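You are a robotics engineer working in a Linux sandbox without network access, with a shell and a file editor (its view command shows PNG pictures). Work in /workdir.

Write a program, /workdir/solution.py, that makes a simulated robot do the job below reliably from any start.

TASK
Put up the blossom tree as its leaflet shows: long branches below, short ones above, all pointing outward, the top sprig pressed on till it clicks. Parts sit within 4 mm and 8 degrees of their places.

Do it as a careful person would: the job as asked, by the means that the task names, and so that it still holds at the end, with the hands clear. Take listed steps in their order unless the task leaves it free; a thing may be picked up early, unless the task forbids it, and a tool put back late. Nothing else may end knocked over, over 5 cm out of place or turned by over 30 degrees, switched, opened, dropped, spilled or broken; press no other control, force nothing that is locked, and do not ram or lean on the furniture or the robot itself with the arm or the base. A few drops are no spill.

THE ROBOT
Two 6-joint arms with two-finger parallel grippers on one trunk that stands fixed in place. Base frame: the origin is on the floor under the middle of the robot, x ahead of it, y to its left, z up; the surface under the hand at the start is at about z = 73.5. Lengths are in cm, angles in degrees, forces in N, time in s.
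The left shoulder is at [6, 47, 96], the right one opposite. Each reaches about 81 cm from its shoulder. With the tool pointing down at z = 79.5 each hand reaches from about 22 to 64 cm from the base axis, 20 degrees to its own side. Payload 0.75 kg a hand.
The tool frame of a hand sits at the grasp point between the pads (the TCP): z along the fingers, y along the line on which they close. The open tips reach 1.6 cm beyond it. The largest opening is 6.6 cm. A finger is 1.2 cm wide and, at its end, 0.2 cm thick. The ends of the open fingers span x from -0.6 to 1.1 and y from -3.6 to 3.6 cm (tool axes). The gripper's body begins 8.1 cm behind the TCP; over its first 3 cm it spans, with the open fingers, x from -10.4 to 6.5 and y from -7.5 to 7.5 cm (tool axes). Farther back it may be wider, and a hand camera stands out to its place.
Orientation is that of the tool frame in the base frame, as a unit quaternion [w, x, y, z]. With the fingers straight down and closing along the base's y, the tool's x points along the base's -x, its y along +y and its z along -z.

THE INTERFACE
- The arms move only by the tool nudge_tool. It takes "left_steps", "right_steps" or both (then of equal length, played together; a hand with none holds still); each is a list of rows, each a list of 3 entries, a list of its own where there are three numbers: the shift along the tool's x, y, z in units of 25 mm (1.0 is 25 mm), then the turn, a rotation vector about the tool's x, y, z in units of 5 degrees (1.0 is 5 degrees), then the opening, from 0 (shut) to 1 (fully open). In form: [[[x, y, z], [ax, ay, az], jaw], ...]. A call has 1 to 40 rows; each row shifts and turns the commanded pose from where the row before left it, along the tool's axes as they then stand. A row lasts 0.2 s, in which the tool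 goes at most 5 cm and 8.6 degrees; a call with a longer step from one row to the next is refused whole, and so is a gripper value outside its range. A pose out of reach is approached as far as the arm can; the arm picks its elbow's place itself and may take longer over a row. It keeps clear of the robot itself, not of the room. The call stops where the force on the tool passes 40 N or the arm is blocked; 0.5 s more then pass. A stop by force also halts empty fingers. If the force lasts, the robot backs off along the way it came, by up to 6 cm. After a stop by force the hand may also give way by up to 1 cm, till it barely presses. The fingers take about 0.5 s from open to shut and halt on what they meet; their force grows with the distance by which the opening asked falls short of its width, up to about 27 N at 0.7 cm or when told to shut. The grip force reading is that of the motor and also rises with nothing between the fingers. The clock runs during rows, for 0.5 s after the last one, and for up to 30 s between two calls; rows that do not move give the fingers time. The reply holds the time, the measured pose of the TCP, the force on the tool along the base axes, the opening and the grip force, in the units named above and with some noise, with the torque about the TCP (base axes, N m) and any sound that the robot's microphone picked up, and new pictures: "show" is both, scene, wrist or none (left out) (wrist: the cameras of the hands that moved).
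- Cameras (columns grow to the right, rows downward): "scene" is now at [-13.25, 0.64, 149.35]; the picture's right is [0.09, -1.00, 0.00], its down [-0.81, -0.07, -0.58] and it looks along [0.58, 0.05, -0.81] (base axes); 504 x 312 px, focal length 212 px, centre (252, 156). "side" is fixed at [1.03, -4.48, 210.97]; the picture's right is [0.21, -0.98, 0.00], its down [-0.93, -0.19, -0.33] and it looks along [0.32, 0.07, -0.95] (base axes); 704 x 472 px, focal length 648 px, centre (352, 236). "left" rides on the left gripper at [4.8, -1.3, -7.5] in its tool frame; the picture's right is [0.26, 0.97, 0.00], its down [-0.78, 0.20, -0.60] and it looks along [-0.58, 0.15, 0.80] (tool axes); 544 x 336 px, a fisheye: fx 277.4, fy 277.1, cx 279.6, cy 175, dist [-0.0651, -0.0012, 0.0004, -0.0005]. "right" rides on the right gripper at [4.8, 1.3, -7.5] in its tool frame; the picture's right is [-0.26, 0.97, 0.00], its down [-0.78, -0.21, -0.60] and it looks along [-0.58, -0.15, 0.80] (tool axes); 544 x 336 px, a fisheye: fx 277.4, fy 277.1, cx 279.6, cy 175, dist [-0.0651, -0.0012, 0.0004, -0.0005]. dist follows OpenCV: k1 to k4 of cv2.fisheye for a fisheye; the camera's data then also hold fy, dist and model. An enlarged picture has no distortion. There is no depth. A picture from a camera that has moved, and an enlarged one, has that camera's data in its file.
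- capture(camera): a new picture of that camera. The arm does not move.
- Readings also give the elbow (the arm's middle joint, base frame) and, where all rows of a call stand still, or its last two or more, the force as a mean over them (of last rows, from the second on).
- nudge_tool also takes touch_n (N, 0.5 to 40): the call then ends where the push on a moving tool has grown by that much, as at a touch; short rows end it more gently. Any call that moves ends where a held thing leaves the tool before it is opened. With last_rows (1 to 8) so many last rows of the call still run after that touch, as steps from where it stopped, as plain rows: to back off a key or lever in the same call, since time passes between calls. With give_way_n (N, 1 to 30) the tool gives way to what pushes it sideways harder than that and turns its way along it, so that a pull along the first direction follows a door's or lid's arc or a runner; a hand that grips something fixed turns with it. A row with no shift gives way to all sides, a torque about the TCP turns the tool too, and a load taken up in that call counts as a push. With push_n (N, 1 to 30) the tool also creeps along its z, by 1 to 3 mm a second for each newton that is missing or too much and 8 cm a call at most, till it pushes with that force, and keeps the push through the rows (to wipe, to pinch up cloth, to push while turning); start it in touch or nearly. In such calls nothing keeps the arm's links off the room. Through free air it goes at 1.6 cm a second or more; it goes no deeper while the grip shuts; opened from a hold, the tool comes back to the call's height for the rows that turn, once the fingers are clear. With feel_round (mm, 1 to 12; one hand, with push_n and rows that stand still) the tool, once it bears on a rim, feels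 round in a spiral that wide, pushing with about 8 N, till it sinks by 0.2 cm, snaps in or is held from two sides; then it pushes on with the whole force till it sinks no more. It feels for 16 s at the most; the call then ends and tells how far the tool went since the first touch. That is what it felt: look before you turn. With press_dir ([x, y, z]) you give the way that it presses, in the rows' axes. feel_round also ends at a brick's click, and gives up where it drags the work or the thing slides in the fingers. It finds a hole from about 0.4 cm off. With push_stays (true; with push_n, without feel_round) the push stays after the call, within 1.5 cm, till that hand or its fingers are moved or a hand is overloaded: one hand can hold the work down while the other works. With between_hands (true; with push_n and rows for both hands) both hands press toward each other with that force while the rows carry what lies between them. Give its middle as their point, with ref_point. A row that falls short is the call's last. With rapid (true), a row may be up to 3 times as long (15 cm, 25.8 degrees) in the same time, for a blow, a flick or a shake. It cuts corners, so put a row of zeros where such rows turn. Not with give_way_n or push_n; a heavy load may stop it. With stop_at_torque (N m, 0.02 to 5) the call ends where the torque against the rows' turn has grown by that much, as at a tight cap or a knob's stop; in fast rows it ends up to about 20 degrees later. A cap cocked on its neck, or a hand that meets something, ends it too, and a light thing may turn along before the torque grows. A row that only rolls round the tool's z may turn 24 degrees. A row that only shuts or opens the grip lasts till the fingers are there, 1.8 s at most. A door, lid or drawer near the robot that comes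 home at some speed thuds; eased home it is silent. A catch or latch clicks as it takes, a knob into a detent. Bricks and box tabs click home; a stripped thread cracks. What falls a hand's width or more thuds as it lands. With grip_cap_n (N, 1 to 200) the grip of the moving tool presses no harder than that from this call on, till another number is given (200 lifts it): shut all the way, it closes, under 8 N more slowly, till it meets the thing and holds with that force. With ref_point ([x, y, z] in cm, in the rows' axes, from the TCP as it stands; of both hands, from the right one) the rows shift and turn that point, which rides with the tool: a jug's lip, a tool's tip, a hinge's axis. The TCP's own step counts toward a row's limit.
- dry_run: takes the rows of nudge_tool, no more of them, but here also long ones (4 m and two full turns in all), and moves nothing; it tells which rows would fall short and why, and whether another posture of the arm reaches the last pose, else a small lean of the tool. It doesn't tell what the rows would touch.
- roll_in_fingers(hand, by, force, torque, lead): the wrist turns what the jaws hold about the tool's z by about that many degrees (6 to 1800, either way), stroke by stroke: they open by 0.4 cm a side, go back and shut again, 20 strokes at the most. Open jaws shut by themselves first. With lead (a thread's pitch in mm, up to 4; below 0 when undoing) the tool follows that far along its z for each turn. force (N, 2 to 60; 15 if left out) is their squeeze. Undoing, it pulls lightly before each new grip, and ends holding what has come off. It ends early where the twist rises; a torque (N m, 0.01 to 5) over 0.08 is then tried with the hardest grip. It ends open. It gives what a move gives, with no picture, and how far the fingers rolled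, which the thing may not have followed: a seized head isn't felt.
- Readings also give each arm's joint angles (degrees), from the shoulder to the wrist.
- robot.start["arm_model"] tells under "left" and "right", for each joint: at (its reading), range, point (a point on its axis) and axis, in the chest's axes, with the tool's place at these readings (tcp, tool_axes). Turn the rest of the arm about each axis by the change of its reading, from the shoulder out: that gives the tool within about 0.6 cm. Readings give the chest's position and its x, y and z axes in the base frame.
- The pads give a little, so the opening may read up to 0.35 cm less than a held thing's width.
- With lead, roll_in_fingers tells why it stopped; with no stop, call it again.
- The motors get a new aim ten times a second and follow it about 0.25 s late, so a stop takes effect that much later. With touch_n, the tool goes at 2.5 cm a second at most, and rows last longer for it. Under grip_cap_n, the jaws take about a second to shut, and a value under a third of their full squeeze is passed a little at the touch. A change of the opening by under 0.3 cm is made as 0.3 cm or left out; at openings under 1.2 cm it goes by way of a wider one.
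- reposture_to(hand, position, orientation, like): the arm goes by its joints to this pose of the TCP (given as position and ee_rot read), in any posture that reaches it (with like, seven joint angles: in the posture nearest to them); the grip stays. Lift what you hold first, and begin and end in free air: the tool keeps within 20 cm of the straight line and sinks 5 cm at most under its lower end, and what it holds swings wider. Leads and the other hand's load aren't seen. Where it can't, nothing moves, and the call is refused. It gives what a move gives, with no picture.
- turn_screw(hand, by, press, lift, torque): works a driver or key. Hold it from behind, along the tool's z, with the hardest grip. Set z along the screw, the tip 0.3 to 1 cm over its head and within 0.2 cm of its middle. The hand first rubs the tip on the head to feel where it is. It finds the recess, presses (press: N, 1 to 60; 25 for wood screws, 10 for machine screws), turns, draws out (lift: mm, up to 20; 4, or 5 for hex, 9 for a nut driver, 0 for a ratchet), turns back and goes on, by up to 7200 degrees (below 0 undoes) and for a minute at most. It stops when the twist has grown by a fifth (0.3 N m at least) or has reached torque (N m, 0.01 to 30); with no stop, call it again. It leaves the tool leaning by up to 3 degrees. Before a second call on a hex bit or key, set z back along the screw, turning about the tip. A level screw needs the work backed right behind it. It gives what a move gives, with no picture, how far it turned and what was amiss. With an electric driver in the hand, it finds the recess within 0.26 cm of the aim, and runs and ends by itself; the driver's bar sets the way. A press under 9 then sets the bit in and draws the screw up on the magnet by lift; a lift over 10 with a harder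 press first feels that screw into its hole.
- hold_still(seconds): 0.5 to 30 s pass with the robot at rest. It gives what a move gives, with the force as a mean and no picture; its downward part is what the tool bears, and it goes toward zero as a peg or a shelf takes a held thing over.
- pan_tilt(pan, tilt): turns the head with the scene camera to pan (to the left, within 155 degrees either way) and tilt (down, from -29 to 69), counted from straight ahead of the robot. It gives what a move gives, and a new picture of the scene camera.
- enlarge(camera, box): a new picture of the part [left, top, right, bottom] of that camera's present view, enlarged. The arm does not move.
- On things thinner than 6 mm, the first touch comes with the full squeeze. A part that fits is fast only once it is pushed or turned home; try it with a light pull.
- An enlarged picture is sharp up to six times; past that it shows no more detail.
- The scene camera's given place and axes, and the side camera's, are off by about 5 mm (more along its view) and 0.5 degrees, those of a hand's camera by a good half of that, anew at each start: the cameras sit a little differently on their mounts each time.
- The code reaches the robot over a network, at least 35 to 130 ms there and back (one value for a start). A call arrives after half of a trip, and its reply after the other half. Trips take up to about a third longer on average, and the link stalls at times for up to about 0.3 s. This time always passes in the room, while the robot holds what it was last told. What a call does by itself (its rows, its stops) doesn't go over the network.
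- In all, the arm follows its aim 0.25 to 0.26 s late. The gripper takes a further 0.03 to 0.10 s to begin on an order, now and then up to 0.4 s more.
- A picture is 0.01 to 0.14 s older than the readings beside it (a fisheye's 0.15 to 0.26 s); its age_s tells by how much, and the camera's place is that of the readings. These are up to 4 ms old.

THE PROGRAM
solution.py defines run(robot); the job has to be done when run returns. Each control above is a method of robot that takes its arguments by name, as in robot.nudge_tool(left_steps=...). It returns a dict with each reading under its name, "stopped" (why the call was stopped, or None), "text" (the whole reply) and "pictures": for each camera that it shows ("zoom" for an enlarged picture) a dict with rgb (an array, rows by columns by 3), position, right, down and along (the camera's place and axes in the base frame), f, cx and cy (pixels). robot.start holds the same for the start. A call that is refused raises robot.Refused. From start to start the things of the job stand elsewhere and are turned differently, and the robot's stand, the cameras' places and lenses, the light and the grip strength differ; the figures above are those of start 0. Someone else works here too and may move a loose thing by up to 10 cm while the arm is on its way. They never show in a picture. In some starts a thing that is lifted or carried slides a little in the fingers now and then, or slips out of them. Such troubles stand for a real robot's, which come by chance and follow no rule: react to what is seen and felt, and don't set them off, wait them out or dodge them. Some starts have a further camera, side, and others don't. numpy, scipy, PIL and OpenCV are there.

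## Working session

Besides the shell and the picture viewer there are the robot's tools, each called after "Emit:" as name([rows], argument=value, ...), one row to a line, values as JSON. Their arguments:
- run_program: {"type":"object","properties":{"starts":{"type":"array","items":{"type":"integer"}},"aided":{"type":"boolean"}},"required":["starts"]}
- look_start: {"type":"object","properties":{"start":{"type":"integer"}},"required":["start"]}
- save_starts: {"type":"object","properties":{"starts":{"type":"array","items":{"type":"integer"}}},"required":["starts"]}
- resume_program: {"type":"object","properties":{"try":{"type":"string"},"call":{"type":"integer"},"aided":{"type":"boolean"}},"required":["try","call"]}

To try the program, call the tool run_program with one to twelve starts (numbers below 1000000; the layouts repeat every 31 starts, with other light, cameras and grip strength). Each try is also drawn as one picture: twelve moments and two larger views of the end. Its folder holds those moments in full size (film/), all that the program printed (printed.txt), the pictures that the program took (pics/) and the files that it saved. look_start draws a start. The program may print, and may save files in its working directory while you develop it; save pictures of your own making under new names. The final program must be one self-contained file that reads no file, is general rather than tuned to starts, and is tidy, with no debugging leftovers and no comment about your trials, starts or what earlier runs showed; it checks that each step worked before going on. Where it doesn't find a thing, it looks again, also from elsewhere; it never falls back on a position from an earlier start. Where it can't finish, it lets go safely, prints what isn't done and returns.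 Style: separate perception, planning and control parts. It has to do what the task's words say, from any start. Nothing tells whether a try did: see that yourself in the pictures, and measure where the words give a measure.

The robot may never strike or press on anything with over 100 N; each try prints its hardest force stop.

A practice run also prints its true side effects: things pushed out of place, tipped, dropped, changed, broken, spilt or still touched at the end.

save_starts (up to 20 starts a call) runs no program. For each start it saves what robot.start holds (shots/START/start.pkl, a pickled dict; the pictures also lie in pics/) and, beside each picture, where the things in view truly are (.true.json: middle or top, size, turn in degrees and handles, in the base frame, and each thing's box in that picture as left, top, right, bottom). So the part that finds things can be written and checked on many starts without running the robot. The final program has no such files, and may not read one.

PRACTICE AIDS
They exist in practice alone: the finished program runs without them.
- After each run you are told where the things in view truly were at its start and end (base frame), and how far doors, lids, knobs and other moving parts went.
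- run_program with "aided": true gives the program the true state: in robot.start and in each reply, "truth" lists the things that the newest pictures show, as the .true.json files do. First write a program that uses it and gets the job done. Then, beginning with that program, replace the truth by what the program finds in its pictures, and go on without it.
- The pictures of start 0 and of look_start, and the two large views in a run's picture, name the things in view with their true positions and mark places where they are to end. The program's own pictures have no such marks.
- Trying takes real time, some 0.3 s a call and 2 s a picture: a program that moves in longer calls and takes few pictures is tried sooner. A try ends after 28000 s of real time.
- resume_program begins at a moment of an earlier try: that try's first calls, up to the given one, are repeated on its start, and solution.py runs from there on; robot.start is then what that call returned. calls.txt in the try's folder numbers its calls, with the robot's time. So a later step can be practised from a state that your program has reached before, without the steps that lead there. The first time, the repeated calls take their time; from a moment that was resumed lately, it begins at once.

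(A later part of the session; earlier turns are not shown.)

```bash
cd /workdir && cat src/d_models.py src/e_kit.py src/g_world.py
```

```text
from copy import copy
from c_shapes import *

PAINTS = ("bark", "peg", "bloom", "socket", "moss", "glaze", "holder", "board", "table", "finger", "paper", "hole")
KIT_PAINTS = 6


def square(half, z, corner=0.0):
    """A ring of points round a square, with rounded corners if wanted."""
    return np.array([[sx * (half - corner) + corner * np.cos(a), sy * (half - corner) + corner * np.sin(a), z]
                     for k, (sx, sy) in enumerate([(1, 1), (-1, 1), (-1, -1), (1, -1)])
                     for a in np.radians(90 * k + np.array([0, 30, 60, 90] if corner else [0]))])


def circle(radius, z, count=16):
    a = np.arange(count) * 2 * np.pi / count
    return np.c_[radius * np.cos(a), radius * np.sin(a), np.full(count, z)]


class Solid:
    """An exact convex body, lofted through rings of points: its planes, and its edges with the planes beside them."""

    def __init__(self, rings, paint, creases=True, traced=True, joined=(), at=np.eye(4)):
        rings = np.array([apply(at, ring) for ring in rings])
        m, n = rings.shape[:2]
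        points, sides, planes = rings.reshape(-1, 3), {}, []
        faces = [[i * n + j, i * n + (j + 1) % n, i * n + n + (j + 1) % n, i * n + n + j] for i in range(m - 1) for j in range(n)]
        for face in faces + [list(range(n)), list(range(m * n - n, m * n))]:
            P = points[face]
            normal = unit(np.cross(P - P.mean(0), np.roll(P, -1, 0) - P.mean(0)).sum(0))
            normal *= np.sign(normal @ (P.mean(0) - points.mean(0)))
            for a, b in zip(face, face[1:] + face[:1]):
                sides.setdefault((min(a, b), max(a, b)), []).append(len(planes))
            planes.append(np.r_[normal, -normal @ P.mean(0)])
        sides = {(a, b): faces for (a, b), faces in sides.items() if a // n != b // n or a // n not in joined}
        self.planes, self.paint = np.array(planes), PAINTS.index(paint)
        self.ends, self.beside = points[np.array(list(sides))], self.planes[np.array(list(sides.values()))]
        self.creased = ((self.beside[:, 0, :3] * self.beside[:, 1, :3]).sum(1) < 0.5) & creases
        self.traced, self.sunk, self.outward = traced, False, self.beside[..., :3].sum(1)


class Hollow(Solid):
    """A square mouth in a top face: its lower edge shows where the wall faces the eye, else its upper edge."""

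    def __init__(self, upper, lower, depth, paint, at):
        super().__init__([square(lower, -depth), square(upper, 0)], paint, at=at)
        walls, top, height = -self.planes[:4], self.planes[-1], apply(inv(at), self.ends)[..., 2]
        upper_edges, lower_edges = (height > -1e-6).all(1), (height < -1e-6).all(1)
        self.ends = np.r_[self.ends[upper_edges], self.ends[lower_edges]]
        wall = walls[np.abs(self.ends.mean(1) @ walls[:, :3].T + walls[:, 3]).argmin(1)]
        self.beside = np.stack([wall, np.r_[[top] * 4, wall[4:]]], 1)
        self.creased, self.sunk, self.planes = np.arange(8) >= 4, True, self.planes[:0]
        self.outward = self.ends.mean(1) - np.repeat(self.ends.reshape(2, 8, 3).mean(1), 4, 0)


def limb(path, radii, paint="bark", **options):
    """Round solids along a bent line."""
    path = np.array(path, float)
    along = unit(np.diff(path, axis=0))
    along = unit(np.r_[along[:1], along[:-1] + along[1:], along[-1:]])
    rings = [apply(frame(p, z, [0.3, 0.9, 0.01]), circle(r, 0)) for p, z, r in zip(path, along, radii)]
    return [Solid(rings[i:i + 2], paint, creases=False, joined=(0, 1), **options) for i in range(len(path) - 1)]


def sphere_points(count):
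    k = np.arange(count) + 0.5
    z, a = 1 - 2 * k / count, k * np.pi * (3 - 5 ** 0.5)
    return np.c_[np.sqrt(1 - z * z) * np.cos(a), np.sqrt(1 - z * z) * np.sin(a), z]


class Model:
    """A thing of the kit: exact solids for tracing edges, and a rough painted shape for all else."""
    SIDES = sphere_points(160)

    def __init__(self, name, solids, pieces, mark=None, cell=0.3):
        self.name, self.shape, self.mark, self.cell = name, Shape(pieces), mark, cell
        traced = [s for s in solids if s.traced]
        self.ends, self.beside, self.creased, self.outward = (np.concatenate([getattr(s, key) for s in traced])
                                                              for key in ("ends", "beside", "creased", "outward"))
        self.paint, self.sunk = (np.concatenate([[getattr(s, key)] * len(s.ends) for s in traced]) for key in ("paint", "sunk"))
        planes = [s.planes for s in solids if len(s.planes)]
        self.planes, self.first = np.concatenate(planes), np.cumsum([0] + [len(p) for p in planes[:-1]])
        if mark:
            balls = Shape([piece for piece in pieces if piece[3] == mark]).balls
            self.heart = np.average(balls[:, :3], 0, balls[:, 3] ** 2)

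    def squeezed(self, direction, ratio):
        """The model as it looks when a grip has narrowed it."""
        S, twin = np.eye(3) - (1 - ratio) * np.outer(direction, direction), copy(self)
        twin.ends, twin.beside, twin.planes = self.ends @ S, self.beside @ pose(np.linalg.inv(S)), self.planes @ pose(np.linalg.inv(S))
        twin.looks = (self.looks[0] @ S.astype(np.float32), *self.looks[1:])
        return twin

    def outline(self, eye, spacing):
        """Points on the edges that an eye sees: place, direction, outward side (zero on a crease) and paint."""
        front = self.beside @ np.r_[eye, 1] > 0
        rim = front[:, 0] != front[:, 1]
        edges = np.flatnonzero(rim | (front.all(1) & self.creased))
        lengths = np.linalg.norm(self.ends[edges, 1] - self.ends[edges, 0], axis=1)
        marks = np.arange(spacing / 2, lengths.sum(), spacing)
        k = np.searchsorted(np.cumsum(lengths), marks)
        edges, t = edges[k], (np.cumsum(lengths)[k] - marks) / lengths[k]
        along = self.ends[edges, 1] - self.ends[edges, 0]
        X = self.ends[edges, 0] + along * t[:, None]
        rate = (X - eye).astype(np.float32) @ self.planes[:, :3].T.astype(np.float32)
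        cut = -(self.planes @ np.r_[eye, 1]).astype(np.float32) / np.where(rate == 0, 1e-9, rate)
        enter = np.maximum.reduceat(np.where(rate < 0, cut, 0), self.first, 1)
        leave = np.minimum.reduceat(np.where(rate >= 0, cut, 9), self.first, 1)
        slack = np.where(self.sunk[edges], 0.9, 0.03) / np.linalg.norm(X - eye, axis=1)
        seen = ~((enter < leave - 1e-4) & (enter < 1 - slack[:, None])).any(1)
        outward = np.where(self.sunk[edges, None], self.outward[edges], self.outward[edges] * rim[edges, None])
        return X[seen], unit(along[seen]), outward[seen], self.paint[edges[seen]]

    @cached_property
    def looks(self):
        """For each side that it may be seen from: points, and their colour layers and weights, on it and just beside it."""
        shape, cell, random = self.shape, self.cell, np.random.default_rng(1)
        X = grid(*[np.arange(a - cell, b + cell, cell * 0.6) for a, b in zip(shape.low, shape.high)])
        X = X[np.abs(shape.distance(X) + 0.3 * cell) < 0.42 * cell]
        paints = np.array([PAINTS.index(piece[3]) for piece in shape.pieces])[shape.distances(X).argmin(0)]
        count, out = 130, []
        for side in self.SIDES:
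            F = frame(shape.middle, side, [0.6, 0.7, 0.1])
            Y = apply(inv(F), X)
            corner = Y[:, :2].min(0) - 3 * cell
            spot = np.round((Y[:, :2] - corner) / cell).astype(int)
            nearest, order = np.full(spot.max(0) + 4, -1), np.argsort(Y[:, 2])
            nearest[tuple(spot[order].T)] = order
            depth, source = ndimage.distance_transform_edt(nearest < 0, return_indices=True)
            cells = np.argwhere((depth == 0) | ((depth > 1.2) & (depth < 2.3)))
            owner, beside = nearest[tuple(source[:, cells[:, 0], cells[:, 1]])], depth[tuple(cells.T)] > 0
            weight = np.where(paints[owner] == PAINTS.index("bloom"), 0.45, np.where(paints[owner] == PAINTS.index("peg"), 2.0, 1.0))
            layer = paints[owner] + KIT_PAINTS * beside
            order = np.argsort(layer, kind="stable")
            picked = order[np.searchsorted(np.cumsum(weight[order]), (np.arange(count) + random.random(count)) * weight.sum() / count)]
            points = apply(F, np.c_[corner + cells * cell, Y[owner, 2]][picked])
            out.append((points, layer[picked], weight.sum() * cell ** 2 / count))
        return tuple(np.array(column, np.float32) for column in zip(*out))
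from d_models import *

TABLE_TOP, BOARD_TOP, BOARD_HALF = 73.5, 74.4, (31.0, 27.5)
TRUNK_PEG, BRANCH_PEG, TRUNK_TOP, PIN_TOP = 2.87, 2.0, 15.5, 16.7
MOSS_TOP, CAP_WIDTH = 4.97, 2.1
SOCKETS = [turn(2, angle) @ shift(radius, 0, top) for angle, radius, top in
           [(45, 5, 8.3), (135, 5, 7.5), (225, 5, 8.5), (315, 5, 7.7), (0, 2.9, 12.7), (110, 2.9, 13.5), (-110, 2.9, 13.1)]]
HOLDERS = ([(-25.6 + 9.2 * k, 14.5, 1.52, 2.2) for k in range(4)] + [(-24.7 + 8.5 * k, -15.5, 1.52, 2.2) for k in range(3)]
           + [(-23.55, 0, 2.27, 2.9)])
STANDS = upright([(x, y, height, yaw) for x, y, _, height in HOLDERS[:-1] for yaw in (0, 90, 180, 270)])
BLOSSOMS = {
    "long": [(5.7, 0.4, 4.3, 1.0), (5.7, 0.0, 3.6, 1.2), (6.3, 0.8, 5.5, 1.1), (6.4, 0.5, 2.9, 1.1), (6.5, 0.1, 3.9, 1.7), (7.3, -1.3, 4.6, 1.2),
             (7.4, 1.2, 4.0, 1.3), (7.9, 2.2, 4.5, 0.8), (8.4, -0.2, 4.1, 1.2), (8.4, -2.1, 5.7, 0.8), (8.5, 1.2, 3.5, 0.6), (10.3, -0.5, 4.1, 0.8)],
    "short": [(3.6, -1.0, 3.5, 0.8), (3.7, 0.3, 4.5, 1.2), (3.9, 0.7, 5.6, 1.0), (4.2, -0.3, 3.5, 1.1), (4.4, 0.7, 3.5, 1.0), (4.8, -1.5, 4.2, 0.8),
              (5.3, -1.4, 3.8, 0.6), (6.1, 1.1, 3.6, 0.6)],
    "sprig": [(-1.6, 0.0, 5.2, 1.0), (-0.4, -0.3, 5.8, 0.8), (0.1, -0.4, 6.6, 0.7), (0.1, 0.5, 6.5, 0.6), (0.1, 0.2, 4.8, 1.1), (1.9, -0.1, 5.3, 0.9)]}


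def blossoms(name):
    return [ball(b[:3], b[3], "bloom") for b in BLOSSOMS[name]]


def pot_model():
    solids = [Solid([square(5.85, 0), square(5.85, 5.39)], "glaze"), Hollow(5.4, 5.399, 5.39 - MOSS_TOP, "moss", shift(z=5.39)),
              Hollow(0.945, 0.82, 0.14, "hole", shift(z=MOSS_TOP))]
    pieces = [block([0, 0, 2.2], [5.85, 5.85, 2.2], 0.1, "glaze"), block([0, 0, MOSS_TOP - 0.5], [5.4, 5.4, 0.5], 0.1, "moss")]
    pieces += [block(spin(2, a) @ [5.6, 0, 4.7], [0.25, 5.85, 0.7], 0.1, "glaze", spin(2, a)) for a in np.arange(4) * np.pi / 2]
    return Model("pot", solids, pieces, "moss", 0.5)


def trunk_model():
    solids = [Solid([square(0.595, 0), square(0.8, 0.42), square(0.8, TRUNK_PEG)], "peg"),
              Solid([circle(2.3, TRUNK_PEG, 20), circle(2.18, 3.07, 20)], "bark", joined=(1,)),
              Solid([circle(2.1, 3.1), circle(1.5, 4.7)], "bark", traced=False), Solid([circle(1.5, 4.7), circle(1.17, 12)], "bark", traced=False),
              Solid([circle(1.17, 12, 20), circle(1.045, TRUNK_TOP, 20)], "bark", joined=(0,)),
              Solid([circle(0.4, TRUNK_TOP), circle(0.4, 16.38), circle(0.285, PIN_TOP)], "peg", creases=False)]
    pieces = [block([0, 0, 1.45], [0.8, 0.8, 1.45], 0.15, "peg"), rod([0, 0, 4.4], [0, 0, 7], 1.5, "bark"), rod([0, 0, 7], [0, 0, 11], 1.3, "bark"),
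              rod([0, 0, 11], [0, 0, 14.4], 1.1, "bark"), rod([0, 0, 15.5], [0, 0, 16.3], 0.4, "peg")]
    pieces += [block([0, 0, 14.9], [0.85, 0.85, 0.6], 0.45, "bark", spin(2, a)) for a in (0, np.pi / 4)]
    pieces += [rod([0, 0, 3.5], end, 0.55, "bark") for end in circle(1.8, 3.4, 8)]
    for T in SOCKETS:
        root, elbow = np.r_[1.2 * unit(T[:2, 3]), T[2, 3] - 4.0], apply(T, [-0.2, 0, -2.8])
        solids += [Solid([square(0.728, -2.1), square(0.728, 0)], "socket", at=T), Hollow(0.533, 0.415, 0.12, "hole", T),
                   Solid([square(0.728, -2.5), square(0.728, -2.11)], "bark", traced=False, at=T)] + limb([root, elbow], [0.65, 0.55], traced=False)
        pieces += [block(apply(T, [0, 0, -1.1]), [0.73, 0.73, 1.1], 0.1, "socket", T[:3, :3]), rod(root, elbow, 0.62, "bark")]
    return Model("trunk", solids, pieces, "socket", 0.4)


def branch_model(name, bend, end):
    path = [[0.2, 0, 1.61], [bend, 0, 1.81], [end, 0, 2.6]]
    bevel = [(0, 0.295), (0.04, 0.155), (0.155, 0.04), (0.31, 0)]
    rings = bevel + [(2.2 - z, inset) for z, inset in bevel[::-1]]
    solids = [Solid([square(0.28, -BRANCH_PEG), square(0.402, 0.25 - BRANCH_PEG), square(0.402, 0)], "peg"),
              Solid([square(0.7 - inset, z, 0.311 - inset) for z, inset in rings], "bark", creases=False)] + limb(path, [0.536, 0.49, 0.39])
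    pieces = [block([0, 0, -0.95], [0.4, 0.4, 1.05], 0.2, "peg"), block([0, 0, 1.1], [0.7, 0.7, 1.1], 0.3, "bark"),
              rod(path[0], path[1], 0.52, "bark"), rod(path[1], path[2], 0.45, "bark")]
    return Model(name, solids, pieces + blossoms(name), "bloom")


def sprig_model():
    solids = [Solid([circle(1.047, 0, 24), circle(1.047, 2.2, 24), circle(0.42, 3.0, 24)], "bark")]
    pieces = [rod([0, 0, 1.05], [0, 0, 1.8], 1.05, "bark"), rod([0, 0, 2.6], [0, 0, 3.6], 0.4, "bark")]
    pieces += [rod(end * [-1, -1, 1], end, 0.4, "bark") for end in circle(0.65, 0.4, 8)[:4]]
    return Model("sprig", solids, pieces + blossoms("sprig"), "bloom")


def board_model():
    solids = [Solid([square(1, z) * [*BOARD_HALF, 1] for z in (TABLE_TOP - BOARD_TOP, 0)], "board", creases=False)]
    solids += [Solid([square(half, 0), square(half, height)], "holder", at=shift(x, y)) for x, y, half, height in HOLDERS]
    return Model("board", solids, [block([0, 0, -2], [*BOARD_HALF, 2], 0, "board")])


POT, TRUNK, SPRIG, BOARD = pot_model(), trunk_model(), sprig_model(), board_model()
LONG, SHORT = branch_model("long", 2.6, 5.0), branch_model("short", 1.48, 2.75)
BLOCKS = Shape([block([x, y, height / 2], [half, half, height / 2]) for x, y, half, height in HOLDERS])
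LEAFLET = Shape([block([14.6, 0, 13], [1.2, 22, 14.5], 0.5, R=spin(1, np.radians(15))), block([24, 0, 13], [7, 22, 14], 0.5)])
PLACES = [(LONG, T) for T in SOCKETS[:4]] + [(SHORT, T) for T in SOCKETS[4:]] + [(SPRIG, shift(z=TRUNK_TOP))]
TRUNK_SEATS = [turn(2, 90 * k) @ shift(z=2.27) for k in range(4)]
from f_vision import *

SHOT_SLACK, SEATED = spread(0.03, 0.1), (0.3, 6.0)
TABLE = Shape([block([0, -40, TABLE_TOP - BOARD_TOP - 5], [36, 90, 5]), block([45, 0, 40], [12, 120, 60])])
ROBOT = Shape([block([-12, 0, 70], [30, 70, 13.5]), block([-10, 0, 110], [12, 18, 40], 2)])


def twists(F, point):
    """How a point moves and turns for each small step of the frame F along and about its own axes."""
    R = F[:3, :3]
    return np.block([[R, np.cross(R.T, point - F[:3, 3]).T], [np.zeros((3, 3)), R]])


class Body:
    """One thing of the kit, lying in the room or held in a hand."""

    def __init__(self, model):
        self.model = self.form = model
        self.hand, self.grasp, self.sure, self.failures = None, None, False, 0


class Belief:
    """An extended Kalman filter over the joints' offsets, the cameras' mounts and the things' poses."""

    def __init__(self):
        self.value, self.cov = {}, np.zeros((0, 0))
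        for hand in HANDS:
            self.put(("joints", hand), np.zeros(6), np.radians([1.5, 1.5, 1.5, 2.5, 2.5, 2.5]))
            self.put(hand, np.eye(4), spread(0.3, 0.4))
        self.put("scene", np.eye(4), spread([0.5, 0.5, 1.0], 0.5))

    def copy(self):
        twin = Belief.__new__(Belief)
        twin.value, twin.cov = dict(self.value), self.cov.copy()
        return twin

    def span(self, key):
        first = 6 * list(self.value).index(key)
        return slice(first, first + 6)

    def put(self, key, value, sigma):
        """Set a part of the state anew; a body's doubt is about its middle, in the axes of the room or of its hand."""
        if key not in self.value:
            self.cov = np.pad(self.cov, (0, 6))
        self.value[key] = value
        at = self.span(key)
        self.cov[at], self.cov[:, at] = 0, 0
        self.loosen(key, sigma)

    def loosen(self, key, sigma, pivot=None):
        """Add doubt; a body may turn about a point of its own."""
        at, L = self.span(key), np.eye(6)
        if pivot is not None:
            L = twists(pose(p=apply(self.value[key], pivot)), apply(self.value[key], key.model.shape.middle))
        self.cov[at, at] += (L * np.square(sigma)) @ L.T

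    def drop(self, key):
        at = self.span(key)
        self.cov = np.delete(np.delete(self.cov, at, 0), at, 1)
        del self.value[key]

    def nudge(self, step):
        for key, s in zip(list(self.value), step.reshape(-1, 6)):
            T = self.value[key]
            if isinstance(key, Body):
                self.value[key] = moved(T, s, apply(T, key.model.shape.middle))
            else:
                self.value[key] = T + s if T.ndim == 1 else T @ pose(rot(s[3:]), s[:3])

    def tool(self, hand, joints):
        return forward(hand, joints[hand] + self.value["joints", hand])

    def camera(self, view):
        base = self.tool(view.camera, view.joints) @ camera_mount(view.camera) if view.camera in HANDS else view.given
        return base @ self.value[view.camera] @ self.value.get(view, np.eye(4))

    def place(self, body, joints):
        return self.value[body] if body.hand is None else self.tool(body.hand, joints) @ self.value[body]

    def swing(self, body, joints, point):
        """How a point that rides on the body moves and turns in the room with each part of the state."""
        middle, A = apply(self.place(body, joints), body.model.shape.middle), np.zeros((6, len(self.cov)))
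        A[:, self.span(body)] = twists(pose(self.tool(body.hand, joints)[:3, :3] if body.hand else None, middle), point)
        if body.hand:
            A[:, self.span(("joints", body.hand))] = jacobian(body.hand, joints[body.hand] + self.value["joints", body.hand], point)
        return A

    def sway(self, view, body):
        """The same for the body's middle as the view's camera sees it."""
        middle = apply(self.place(body, view.joints), body.model.shape.middle)
        A = self.swing(body, view.joints, middle)
        for key in (view.camera, view):
            if key in self.value:
                A[:, self.span(key)] = -twists(self.camera(view), middle)
        if view.camera in HANDS:
            A[:, self.span(("joints", view.camera))] -= jacobian(view.camera, view.joints[view.camera] + self.value["joints", view.camera], middle)
        return A

    def doubt(self, A):
        """The size, in cm and in degrees, of the error of a pose that changes with the state as A tells."""
        variance = np.diag(A @ self.cov @ A.T)
        return np.sqrt(variance[:3].sum()), np.degrees(np.sqrt(variance[3:].sum()))

    def hand_to(self, body, hand, joints):
        """From now on the body rides in that hand, or rests in the room."""
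        T, at = self.place(body, joints), self.span(body)
        middle, F = apply(T, body.model.shape.middle), np.eye(len(self.cov))
        F[at] = self.swing(body, joints, middle)
        if hand:
            tool = self.tool(hand, joints)
            F[at, self.span(("joints", hand))] -= jacobian(hand, joints[hand] + self.value["joints", hand], middle)
            F[at], T = np.kron(np.eye(2), tool[:3, :3].T) @ F[at], inv(tool) @ T
        self.value[body], self.cov, body.hand = T, F @ self.cov @ F.T, hand
        self.loosen(body, spread(0.02, 0.1))

    def trace(self, pairs, guesses, reaches=(0.2, 0.12, 0.08)):
        """Fit outlines for pairs of (view, body, test of what hides it), starting from guessed poses of the bodies.

        Returns the new belief, and for each pair the lengths of edge matched and open to view."""
        new = self.copy()
        views = list(dict.fromkeys(pair[0] for pair in pairs))
        for view in views:
            new.put(view, np.eye(4), SHOT_SLACK)
        prior, total = np.linalg.inv(new.cov), np.zeros(len(new.cov))
        for reach in (None, *reaches):
            marks = [reach and view.edges(body.form, inv(new.camera(view)) @ new.place(body, view.joints), reach, hides) for view, body, hides in pairs]
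            for _ in range(3):
                H, g, lengths = prior.copy(), prior @ total, []
                for (view, body, _), mark in zip(pairs, marks):
                    camera, T = new.camera(view), new.place(body, view.joints)
                    if reach:
                        h, slope, length = edge_terms(view, camera, T, body.model, mark, reach)
                        lengths.append(length)
                    else:
                        goal, middle = camera @ inv(self.camera(view)) @ guesses[body], body.model.shape.middle
                        h = np.diag(spread(0.02, 0.2) ** -2)
                        slope = h @ np.r_[apply(T, middle) - apply(goal, middle), rotvec(T[:3, :3] @ goal[:3, :3].T)]
                    A = new.sway(view, body)
                    H, g = H + A.T @ h @ A, g + A.T @ slope
                step = -np.linalg.solve(H, g)
                new.nudge(step)
                total += step
        new.cov = np.linalg.inv(H)
        for view in views:
            new.drop(view)
        return new, np.array(lengths)


class Room:
    """All that is known: the belief, the things, how far the tree is built, and the arms' latest readings."""

    def __init__(self):
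        self.belief, self.joints, self.openings = Belief(), {}, {}
        self.board, self.pot, self.trunk = Body(BOARD), Body(POT), Body(TRUNK)
        self.parts, self.mounted, self.planted = [], {}, False

    def known(self, body):
        return body in self.belief.value

    def place(self, body):
        return self.belief.place(body, self.joints)

    def middle(self, body):
        return apply(self.place(body), body.model.shape.middle)

    def posture(self, hand):
        return self.joints[hand] + self.belief.value["joints", hand]

    def tool(self, hand):
        return forward(hand, self.posture(hand))

    def load(self, hand):
        return next((body for body in [self.trunk] + self.parts if body.hand == hand), None)

    def loose(self):
        return [part for part in self.parts if part.hand is None]

    def due(self):
        """The kind of part that the leaflet asks for next; None once the tree stands."""
        return next((model for index, (model, _) in enumerate(PLACES) if index not in self.mounted), None) if self.planted else TRUNK

    def missing(self):
        """The kinds of which fewer have been made out than the tree needs."""
        wanted = [model for index, (model, _) in enumerate(PLACES) if index not in self.mounted]
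        lacking = [model for model in (LONG, SHORT, SPRIG) if sum(part.sure and part.model is model for part in self.parts) < wanted.count(model)]
        return [body.model for body in (self.pot, self.trunk) if not self.known(body)] + lacking

    def sits(self, body, host, seat):
        """Whether a thing has been let go and rests in that seat."""
        T = inv(self.place(host)) @ self.place(body)
        far, angle = apart(T, seat)
        return body.hand is None and far < SEATED[0] and (tilt_of(T) if body.model is SPRIG else angle) < SEATED[1]

    def book(self):
        """Count the things as done that are known to sit in their places."""
        if self.known(self.pot) and self.known(self.trunk):
            self.planted = self.planted or any(self.sits(self.trunk, self.pot, seat) for seat in TRUNK_SEATS)
            for index, (model, seat) in enumerate(PLACES):
                for part in self.loose():
                    if self.planted and part.sure and part.model is model and self.sits(part, self.trunk, seat):
                        self.mounted[index] = inv(self.place(self.trunk)) @ self.place(part)
                        self.forget(part)

    def add(self, model, T, sigma):
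        self.parts.append(Body(model))
        self.belief.put(self.parts[-1], T, sigma)
        return self.parts[-1]

    def forget(self, body):
        if self.known(body):
            self.belief.drop(body)
        body.hand, body.sure, self.parts = None, False, [part for part in self.parts if part is not body]

    def things(self, without=(), joints=None):
        """Shapes and poses of the kit."""
        bodies = [body for body in [self.pot, self.trunk] + self.parts if self.known(body) and body not in without]
        things = [(body.model.shape, self.belief.place(body, joints or self.joints)) for body in bodies]
        if self.known(self.trunk) and "mounted" not in without:
            things += [(PLACES[index][0].shape, self.place(self.trunk) @ seat) for index, seat in self.mounted.items()]
        return things

    def furniture(self, sunk=0.0):
        board = self.place(self.board)
        return [(BOARD.shape, board @ shift(z=-sunk)), (TABLE, board @ shift(z=-sunk)), (BLOCKS, board), (LEAFLET, board), (ROBOT, np.eye(4))]

    def hands(self, hands=HANDS, joints=None, openings=None):
        return [(gripper((openings or self.openings)[hand]), self.belief.tool(hand, joints or self.joints)) for hand in hands]

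    def limbs(self, hands=HANDS):
        return self.hands(hands) + [(arm_shape(hand, self.posture(hand)), np.eye(4)) for hand in hands]

    def obstacles(self, hand, without=()):
        return self.things([self.load(hand), *without]) + self.furniture() + self.limbs([OTHER[hand]])

    def floor_gap(self, model, T):
        """Height of the lowest point over the pot, the board or the table, for each pose of a stack."""
        balls = carry(inv(self.place(self.board)) @ T, model.shape.balls)
        floor = np.where((np.abs(balls[..., :2]) < BOARD_HALF).all(-1), 0, TABLE_TOP - BOARD_TOP)
        if model is not POT and self.known(self.pot):
            floor[(np.abs(apply(inv(self.place(self.pot)) @ T, model.shape.balls[:, :3])[..., :2]) < 5).all(-1)] = MOSS_TOP
        return (balls[..., 2] - balls[..., 3] - floor).min(-1)
```

```bash
cd /workdir && cat src/f_vision.py src/h_motion.py
```

```text
from e_kit import *

# For each paint, with the board at BOARD_TINT: mean and spread of lightness ln(G), warmth ln(R/B) and hue ln(RB/GG),
# then the slopes of warmth on lightness, of hue on lightness and of hue on warmth.
BOARD_TINT = np.array([0.23, -0.37, 4.75])
COLOURS = {
    "bark": (4.08, 0.74, -0.07, 0.27, 0.07, 0.03, -0.14, -0.0, -0.16),
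    "peg": (4.49, 0.2, -0.04, 0.24, 0.07, 0.024, -0.19, -0.0, -0.09),
    "bloom": (4.44, 1.72, -1.16, 0.41, 0.19, 0.182, 0.03, -0.15, -0.71),
    "socket": (4.47, 0.42, -0.98, 0.42, 0.15, 0.151, -0.13, 0.04, -0.07),
    "moss": (4.52, 0.55, -0.87, 0.23, 0.12, 0.124, 0.02, -0.05, -0.16),
    "glaze": (4.09, -0.27, 0.24, 0.24, 0.21, 0.045, 0.08, -0.1, -0.15),
    "holder": (4.38, 0.76, -0.14, 0.36, 0.08, 0.034, -0.21, 0.01, -0.23),
    "board": (4.75, 0.6, -0.14, 0.21, 0.05, 0.022, -0.07, -0.03, -0.11),
    "table": (4.03, 0.81, 0.1, 0.23, 0.14, 0.032, -0.39, -0.01, -0.17),
    "finger": (3.52, 0.28, -0.01, 0.37, 0.15, 0.054, -0.18, -0.04, -0.15),
    "paper": (5.19, 0.17, -0.05, 0.22, 0.06, 0.023, -0.1, -0.0, -0.22),
    "hole": (2.3, 0.6, -0.1, 0.35, 0.5, 0.3, 0, 0, 0),
}
LOOK_ALIKES = {"bark": [("holder", 0.25), ("table", 0.15)], "socket": [("moss", 0.5)], "moss": [("socket", 0.5)], "glaze": [("peg", 0.5), ("paper", 0.5)],
               "peg": [("paper", 0.4)]}
CLOSE_ENOUGH, EDGE_SPACING = 0.045, 3.0


def sample(image, uv):
    uv = uv.astype(np.float32, copy=False)
    return cv2.remap(image, uv[..., 0], uv[..., 1], cv2.INTER_LINEAR, borderMode=cv2.BORDER_REPLICATE)


def tints(rgb):
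    L = np.log(rgb.astype(np.float32) + 4)
    return np.stack([L[..., 0] - L[..., 1], L[..., 2] - L[..., 1], L[..., 1]], -1)


def board_tint(rgb):
    """The colour of the board in a picture, or None if it shows little of it."""
    t = tints(cv2.blur(rgb, (5, 5))[::4, ::4]).reshape(-1, 3)
    hue = t[:, 0] + t[:, 1]
    board = (hue < -0.04) & (hue > -0.3) & (t[:, 0] > 0.04) & (t[:, 1] < -0.18) & (t[:, 2] > 4.1)
    return np.median(t[board], 0) if board.mean() > 0.2 else None


class View:
    """A pinhole picture, with the chance of each paint at each pixel."""

    def __init__(self, picture, camera, tint, distance, joints, openings):
        self.camera, self.joints, self.openings = camera, joints, openings
        self.f, self.centre = picture["f"], np.array([picture["cx"], picture["cy"]]) - 0.5
        self.given = frame(picture["position"], picture["along"], picture["right"])
        self.size, self.scale = np.array(picture["rgb"].shape[1::-1]), self.f / distance
        self.smooth = cv2.GaussianBlur(picture["rgb"].astype(np.float32), (0, 0), 0.8)
        self.shrink = min(0.75, 14 / self.scale)
        small = cv2.resize(self.smooth, None, fx=self.shrink, fy=self.shrink, interpolation=cv2.INTER_AREA)
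        r, b, light = np.moveaxis(tints(small) - (tint - BOARD_TINT).astype(np.float32), -1, 0)
        features = light, np.minimum(r - b, 1.8), cv2.GaussianBlur(np.maximum(r + b, -1.3), (0, 0), 0.5)
        chance = {}
        for paint, numbers in COLOURS.items():
            mean, sigma, slope = np.reshape(numbers, (3, 3)).astype(np.float32)
            light, warmth, hue = (x - m for x, m in zip(features, mean))
            miss = sum((x / s) ** 2 for x, s in zip((light, warmth - slope[0] * light, hue - slope[1] * light - slope[2] * warmth), sigma))
            chance[paint] = (1 + miss / 8) ** -5.5 / sigma.prod()
        total = sum(chance.values())
        self.chance = np.array([(chance[paint] + sum(share * chance[twin] for twin, share in LOOK_ALIKES.get(paint, ()))) / total for paint in PAINTS])
        self.uncover()

    def pixel(self, X):
        return self.centre + self.f * X[..., :2] / np.maximum(X[..., 2:], 1)

    def holds(self, uv, margin=3):
        return ((uv > margin) & (uv < self.size - 1 - margin)).all(-1)

    def layer(self, paint):
        return self.chance[PAINTS.index(paint)]

    def blurred(self, image, cm):
        return cv2.GaussianBlur(image, (0, 0), cm * self.scale * self.shrink)

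    def read(self, stack, layer, uv):
        """Values from a stack of maps, each point from its own layer."""
        spot = np.clip((uv + 0.5) * np.float32(self.shrink) - 0.5, 0, np.array(stack.shape[:0:-1], np.float32) - 1)
        spot[..., 1] += layer * stack.shape[1]
        return sample(stack.reshape(-1, stack.shape[2]), spot)

    def depth(self, things, camera, swell=0.0):
        """A rough map of the distance to the things (shape, pose)."""
        depth = np.full(self.chance.shape[1:], 999, np.float32)
        balls = np.concatenate([np.zeros((0, 4))] + [carry(inv(camera) @ T, shape.balls) for shape, T in things])
        balls = balls[balls[:, 2] > balls[:, 3] + 3]
        balls = balls[np.argsort(-balls[:, 2])]
        spots = np.round((self.pixel(balls[:, :3]) + 0.5) * self.shrink - 0.5).astype(int)
        for spot, (_, _, z, radius) in zip(spots.tolist(), balls):
            cv2.circle(depth, spot, int(max(radius + swell, 0) * self.f / z * self.shrink), z, -1)
        return depth

    def screen(self, things, camera):
        """A test of which points, in the camera's frame, lie behind or inside the things."""
        depth = self.depth(things, camera, -0.05)[None]

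        def hides(Y):
            inside = clearance(things, np.c_[apply(camera, Y), np.zeros(len(Y))][:, None], 0.0) < -0.15
            return inside | (self.read(depth, 0, self.pixel(Y)[None])[0] < Y[:, 2] - 0.3)
        return hides

    def uncover(self):
        self.covered, self.maps = np.zeros(self.chance.shape[1:], bool), {}

    def cover(self, things, camera, nearer_than=900, swell=0.25):
        """Take the pixels of things already known out of the search."""
        self.covered, self.maps = self.covered | (self.depth(things, camera, swell) < nearer_than), {}

    def evidence(self, blur):
        """Maps of how well each pixel suits a point of each paint of the kit, then a point beside that paint."""
        if blur not in self.maps:
            hidden = self.layer("finger") + 0.6 * self.layer("bloom") + 0.6 * self.layer("hole")
            stack = np.concatenate([np.minimum(2 * self.chance[:KIT_PAINTS] - 1 + hidden, 1), -self.chance[:KIT_PAINTS]])
            stack[PAINTS.index("peg")] += 0.7 * self.layer("holder")
            stack[:, self.covered] = 0
            for image in stack:
                image[...] = self.blurred(image, blur)
            stack[:, [0, -1]] = stack[:, :, [0, -1]] = 0
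            self.maps[blur] = stack
        return self.maps[blur]

    def edges(self, model, T, reach, hides=None):
        """Seek the model's outline near where the pose T puts it: points, edge pixels, normals, found, and not hidden."""
        X, along, outward, paint = model.outline(inv(T)[:3, 3], EDGE_SPACING / self.scale)
        Y = apply(T, X)
        uv = self.pixel(Y)
        keep = self.holds(uv, 5) & (Y[:, 2] > 3)
        if hides and keep.any():
            keep &= ~hides(Y)
        X, along, outward, paint, uv = X[keep], along[keep], outward[keep], paint[keep, None], uv[keep]
        if not len(X):
            return X, uv, uv, keep[:0], keep[:0]
        tangent = unit(self.pixel(apply(T, X + 0.01 * along)) - uv)
        normal = tangent[:, ::-1] * [-1, 1]
        out = np.sign(((self.pixel(apply(T, X + 0.01 * outward)) - uv) * normal).sum(1))
        normal *= np.where(out < 0, -1, 1)[:, None]
        reach = round(max(2, reach * self.scale))
        s = np.arange(-reach - 1, reach + 1.01, 0.5)
        spots = uv[:, None] + normal[:, None] * s[:, None]
        profile = sum(sample(self.smooth, spots + k * tangent[:, None]) for k in (-1.5, 0, 1.5)) / 3
        slope = (profile[:, 2:] - profile[:, :-2]) / (profile.mean((1, 2))[:, None, None] + 10)
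        grey = slope.mean(2)
        strength = np.sqrt(grey ** 2 + 4 * ((slope - grey[..., None]) ** 2).sum(2))
        a, b, c, s, spots = strength[:, :-2], strength[:, 1:-1], strength[:, 2:], s[2:-2], spots[:, 2:-2]
        beside = [spots + k * normal[:, None] * max(2.0, 0.1 * self.scale) for k in (-1, 1)]
        inner, outer = (self.read(self.chance, paint, at) for at in beside)
        suits = np.where(out[:, None] == 0, np.minimum(inner, outer), inner * (1 - 0.5 * outer))
        suits = np.where(paint == PAINTS.index("hole"), grey[:, 1:-1] > 0, suits)
        finger, bloom = (np.maximum(*(self.read(self.chance, PAINTS.index(name), at) for at in beside)) for name in ("finger", "bloom"))
        hidden = (finger > 0.5) & (inner < 0.5) | (bloom > 0.5)
        score = ((b > a) & (b >= c) & (b > 0.025) & ~hidden) * np.minimum(b, 0.15) * (0.15 + suits) * np.exp(-(s / reach) ** 2)
        i, k = np.arange(len(X)), score.argmax(1)
        offset = s[k] + 0.25 * np.clip((a - c)[i, k] / np.minimum((a - 2 * b + c)[i, k], -1e-9), -2, 2)
        return X, uv + normal * offset[:, None], normal, (score[i, k] > 0) & (suits[i, k] > 0.08), ~hidden[:, len(s) // 2]


def edge_terms(view, camera, T, model, marks, reach):
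    """Normal equations for the thing's pose from the edge points found; and the lengths (cm) matched and open to view."""
    X, edge, normal, found, open_ = marks
    Y = apply(inv(camera) @ T, X)
    miss = ((view.pixel(Y) - edge) * normal).sum(1) * Y[:, 2] / view.f
    slope = np.c_[normal, -(normal * Y[:, :2]).sum(1) / Y[:, 2]] @ camera[:3, :3].T
    J = np.c_[slope, np.cross((X - model.shape.middle) @ T[:3, :3].T, slope)]
    length, blur = EDGE_SPACING / view.scale, 1 / view.scale
    weight = found * length / (0.02 ** 2 + (0.3 * blur) ** 2) / (1 + (miss / max(0.4 * reach, 0.8 * blur)) ** 2) ** 2
    matched = found & open_ & (np.abs(miss) < max(CLOSE_ENOUGH, 0.8 * blur))
    return (J.T * weight) @ J, (J.T * weight) @ miss, length * np.array([matched.sum(), open_.sum()])


def snap(model, shots, T, screens, reaches=(0.45, 0.3, 0.2, 0.12, 0.08)):
    """Pull a pose onto the edges in the shots (view, camera pose); also gives the lengths matched and open to view."""
    tether, total = np.diag(spread(0.2, 5) ** -2), np.zeros(6)
    for reach in reaches:
        marks = [view.edges(model, inv(camera) @ T, reach, hides) for (view, camera), hides in zip(shots, screens)]
        for _ in range(2):
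            H, g, lengths = map(sum, zip(*(edge_terms(view, camera, T, model, m, reach) for (view, camera), m in zip(shots, marks))))
            step = -np.linalg.solve(H + tether, g + tether @ total)
            T, total = moved(T, step, apply(T, model.shape.middle)), total + step
    return T, lengths / len(shots)


def agreement(model, shots, T, blur, paint=None):
    """How well (cm2) the colours in the shots, or just one, suit the model at each pose of a stack."""
    points, layers, weights = model.looks
    total = np.zeros(len(T))
    for view, camera in shots:
        for first in range(0, len(T), 2000):
            M = (inv(camera) @ T[first:first + 2000]).astype(np.float32)
            toward = -(apply(M, [model.shape.middle]) @ M[:, :3, :3])[:, 0]
            side = (toward @ model.SIDES.T).argmax(1)
            X = points[side] @ np.swapaxes(M[:, :3, :3], 1, 2) + M[:, None, :3, 3]
            uv = view.centre.astype(np.float32) + np.float32(view.f) * X[..., :2] / np.maximum(X[..., 2:], 1)
            counted = True if paint is None else layers[side] == PAINTS.index(paint)
            total[first:first + 2000] += (view.read(view.evidence(blur), layers[side], uv) * counted).sum(1) * weights[side]
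    return total / len(shots)


def jiggle(T, about, steps):
    """Each pose shifted and turned, about a point of the thing, by its row of steps."""
    out, pivot = T.copy(), apply(T, [about])[:, 0]
    out[:, :3, :3] = rot(steps[:, 3:]) @ T[:, :3, :3]
    out[:, :3, 3] = pivot + steps[:, :3] - out[:, :3, :3] @ about
    return out


def distinct(model, T, score, count, gap):
    """The best poses that differ from each other."""
    order = np.argsort(-score)[:40 * count]
    marks = apply(T[order], model.shape.middle + 4 * np.eye(3) - 1).reshape(len(order), -1)
    kept, open_ = [], np.ones(len(order), bool)
    while open_.any() and len(kept) < count:
        kept.append(open_.argmax())
        open_ &= np.abs(marks - marks[kept[-1]]).max(1) > gap
    return order[kept]


def climb(model, shots, T, prior, stride=spread(0.5, 9), keep=24):
    """From a stack of guesses to the few poses, best first, that the colours and the prior like most."""
    score = agreement(model, shots, T, 0.4) + prior(T)
    for size, blur, count in ((1, 0.4, keep), (0.7, 0.4, keep), (0.5, 0.15, keep // 2), (0.3, 0.15, keep // 3), (0.2, 0.15, 5), (0.12, 0.15, 4)):
        T = T[distinct(model, T, score, count, 1.2)]
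        for _ in range(2):
            steps = RANDOM.normal(size=(len(T), 40, 6)) * stride * size
            steps[:, 0] = 0
            tried = jiggle(np.repeat(T, 40, 0), model.shape.middle, steps.reshape(-1, 6))
            scores = (agreement(model, shots, tried, blur) + prior(tried)).reshape(len(T), 40)
            T, score = tried.reshape(-1, 40, 4, 4)[np.arange(len(T)), scores.argmax(1)], scores.max(1)
    order = distinct(model, T, score, 4, 1.2)
    return T[order], score[order]


@lru_cache(maxsize=None)
def all_turns():
    """Orientations about 14 degrees apart."""
    poles = np.array([frame(np.zeros(3), z, [0.6, 0.7, 0.1]) for z in sphere_points(200)])
    return (poles[:, None] @ np.array([turn(2, a) for a in np.arange(0, 360, 15)])).reshape(-1, 4, 4)


def patches(shots, paint, X, size, count):
    """The points, among X, round which the shots show most of a paint."""
    share = np.ones(len(X))
    for view, camera in shots:
        uv = view.pixel(apply(inv(camera), X))
        dense = view.blurred(np.where(view.covered, np.float32(0.06), view.layer(paint) + 0.1 * view.layer("finger")), size)
        value = np.concatenate([view.read(dense[None], 0, part[None])[0] for part in np.array_split(uv, 1 + len(X) // 30000)])
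        share *= np.where(view.holds(uv), value, 0.08)
    share, found = share ** (1 / len(shots)), []
    while len(found) < count and share.max() > 0.14:
        found.append(X[share.argmax()])
        share[np.linalg.norm((X - found[-1]) * [1, 1, 0.6], axis=1) < 2.4 * size] = 0
    return found
from g_world import *

SAFE_GAP = 2.0
LEVERS = np.array([50.0, 45.0, 40.0, 14.0, 20.0, 10.0])


class Setback(Exception):
    """A step did not go as planned; the job goes on from a fresh look."""


def travel(a, b):
    """Rough length, in cm, of the move between two sets of joint angles."""
    return np.linalg.norm((np.asarray(b) - a) * LEVERS, axis=-1)


class Reach:
    """One arm, with what it carries, among obstacles."""

    def __init__(self, hand, things, opening, load=None, bounds=None, margin=0.0):
        self.hand, self.things, self.bounds = hand, things, bounds
        self.shape = gripper(opening)
        self.balls = self.shape.balls if load is None else np.r_[self.shape.balls, load]
        self.rear = self.balls[(self.balls[:, 2] > -14) & (np.hypot(*self.balls[:, :2].T) > 4.5)]
        self.balls = self.balls + [0, 0, 0, margin]

    def tool_gap(self, T, enough=SAFE_GAP):
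        return clearance(self.things, carry(T, self.balls), enough)

    def arm_gap(self, q, enough=SAFE_GAP):
        links, rear = arm_balls(self.hand, q), carry(forward(self.hand, q), self.rear)
        between = np.linalg.norm(links[..., :-1, None, :3] - rear[..., None, :, :3], axis=-1)
        own = (between - links[..., :-1, None, 3] - rear[..., None, :, 3]).min((-1, -2))
        return np.minimum(clearance(self.things, links, enough), own)

    def gap(self, q, enough=SAFE_GAP):
        T = forward(self.hand, q)
        gap = np.minimum(self.tool_gap(T, enough), self.arm_gap(q, enough))
        return gap if self.bounds is None else np.minimum(gap, self.bounds(T))

    def route(self, start, goal):
        """Joint-space waypoints from start to goal that keep clear of everything."""
        ends = np.array([start, goal])
        floors = self.gap(ends) - 0.1

        def free(a, b):
            if (min(abs(a[4]), abs(b[4])) < 0.2 or a[4] * b[4] < 0) and abs(a[3] - b[3]) > 0.2 + 1.6 * abs(a[4] - b[4]):
                return False
            q = np.linspace(a, b, 2 + int(travel(a, b) / 1.5))
            need = np.minimum(SAFE_GAP - 0.01, (floors + 0.1 * travel(q[:, None], ends)).min(1))
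            return all((self.gap(q[part]) >= need[part]).all() for part in (slice(2, None, 5), slice(None)) if len(q[part]))

        if free(start, goal):
            return [start, goal]
        raised = [nearest_posture(self.hand, shift(z=up) @ forward(self.hand, q) @ shift(z=-back), q)
                  for up, back in ((6, 4), (0, 8), (14, 6), (10, 14)) for q in ends]
        trees = [[(start, None)], [(goal, None)]]
        for attempt in range(400):
            if attempt < len(raised):
                side, target = attempt % 2, raised[attempt]
            else:
                side = attempt % 2
                centre = raised[RANDOM.integers(len(raised))] if attempt % 3 else np.mean(raised[-2:], 0)
                target = centre + RANDOM.normal(size=6) * RANDOM.choice([3, 8, 16]) / LEVERS
            if not in_range(target) or self.gap(target) < min(SAFE_GAP - 0.01, floors[side] + 0.5):
                continue
            links = [None, None]
            for s in (side, 1 - side):
                order = np.argsort(travel(np.array([node[0] for node in trees[s]]), target))
                links[s] = next((trees[s][i] for i in order[:2] if free(trees[s][i][0], target)), None)
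            if links[0] and links[1]:
                return straighten(lineage(links[0])[::-1] + [target] + lineage(links[1]), free)
            for s in (0, 1):
                if links[s]:
                    trees[s].append((target, links[s]))
        return None

    def viewpoints(self, now, points, scenery, used=(), distance=(15, 24), rise=(25, 85), count=2500):
        """Postures, best first, from which the hand's camera sees the points, and from a new side."""
        target, mount = points.mean(0), camera_mount(self.hand)
        toward = (spin(2, RANDOM.uniform(-np.pi, np.pi, count)) @ spin(1, np.radians(RANDOM.uniform(*rise, count))))
        C = np.tile(np.eye(4), (count, 1, 1))
        C[:, :3, :3] = (toward @ spin(1, np.pi / 2) @ spin(2, RANDOM.uniform(-np.pi, np.pi, count))
                        @ spin(0, RANDOM.uniform(-0.45, 0.15, count)) @ spin(1, RANDOM.uniform(-0.35, 0.35, count)))
        C[:, :3, 3] = target - toward[..., 0] * RANDOM.uniform(*distance, (count, 1))
        q = inverse(self.hand, C @ inv(mount)).reshape(-1, 6)
        side = np.repeat(-toward[..., 0], 2, 0)
        cost = travel(now, q) / 60 + 0.5 * (np.abs(q[:, 4]) < 0.3)
        for direction in used:
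            cost += 3 * np.maximum(0.9 - np.arccos(np.clip(side @ direction, -1, 1)), 0)
        order = np.flatnonzero(in_range(q))
        order, found = order[np.argsort(cost[order])], []
        for part in np.array_split(order, 1 + len(order) // 150):
            found += list(part[self.gap(q[part]) > SAFE_GAP - 0.01]) if len(part) else []
            if len(found) >= 70:
                break
        if not found:
            return []
        T = forward(self.hand, q[found])
        seen = in_sight(scenery, (T @ mount)[:, :3, 3], points) & in_sight([(self.shape, np.eye(4))], mount[:3, 3], apply(inv(T), points))
        return list(q[found][np.argsort(cost[found] - 4 * seen.mean(1))[:4]])


def lineage(node):
    return [] if node is None else [node[0]] + lineage(node[1])


def straighten(path, free):
    for last in range(len(path) - 1, 1, -1):
        if free(path[0], path[last]):
            return [path[0]] + straighten(path[last:], free)
    return path if len(path) < 3 else [path[0]] + straighten(path[1:], free)


def line(hand, q, goal, step=0.6):
    """Joint angles along the straight way of the tool from the posture q to the pose goal."""
    T = forward(hand, q)
    far, angle = apart(T, goal)
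    path = [q]
    for t in np.linspace(0, 1, 2 + int(max(far / step, angle / 3)))[1:]:
        path.append(nearest_posture(hand, blend(T, goal, t), path[-1]))
```

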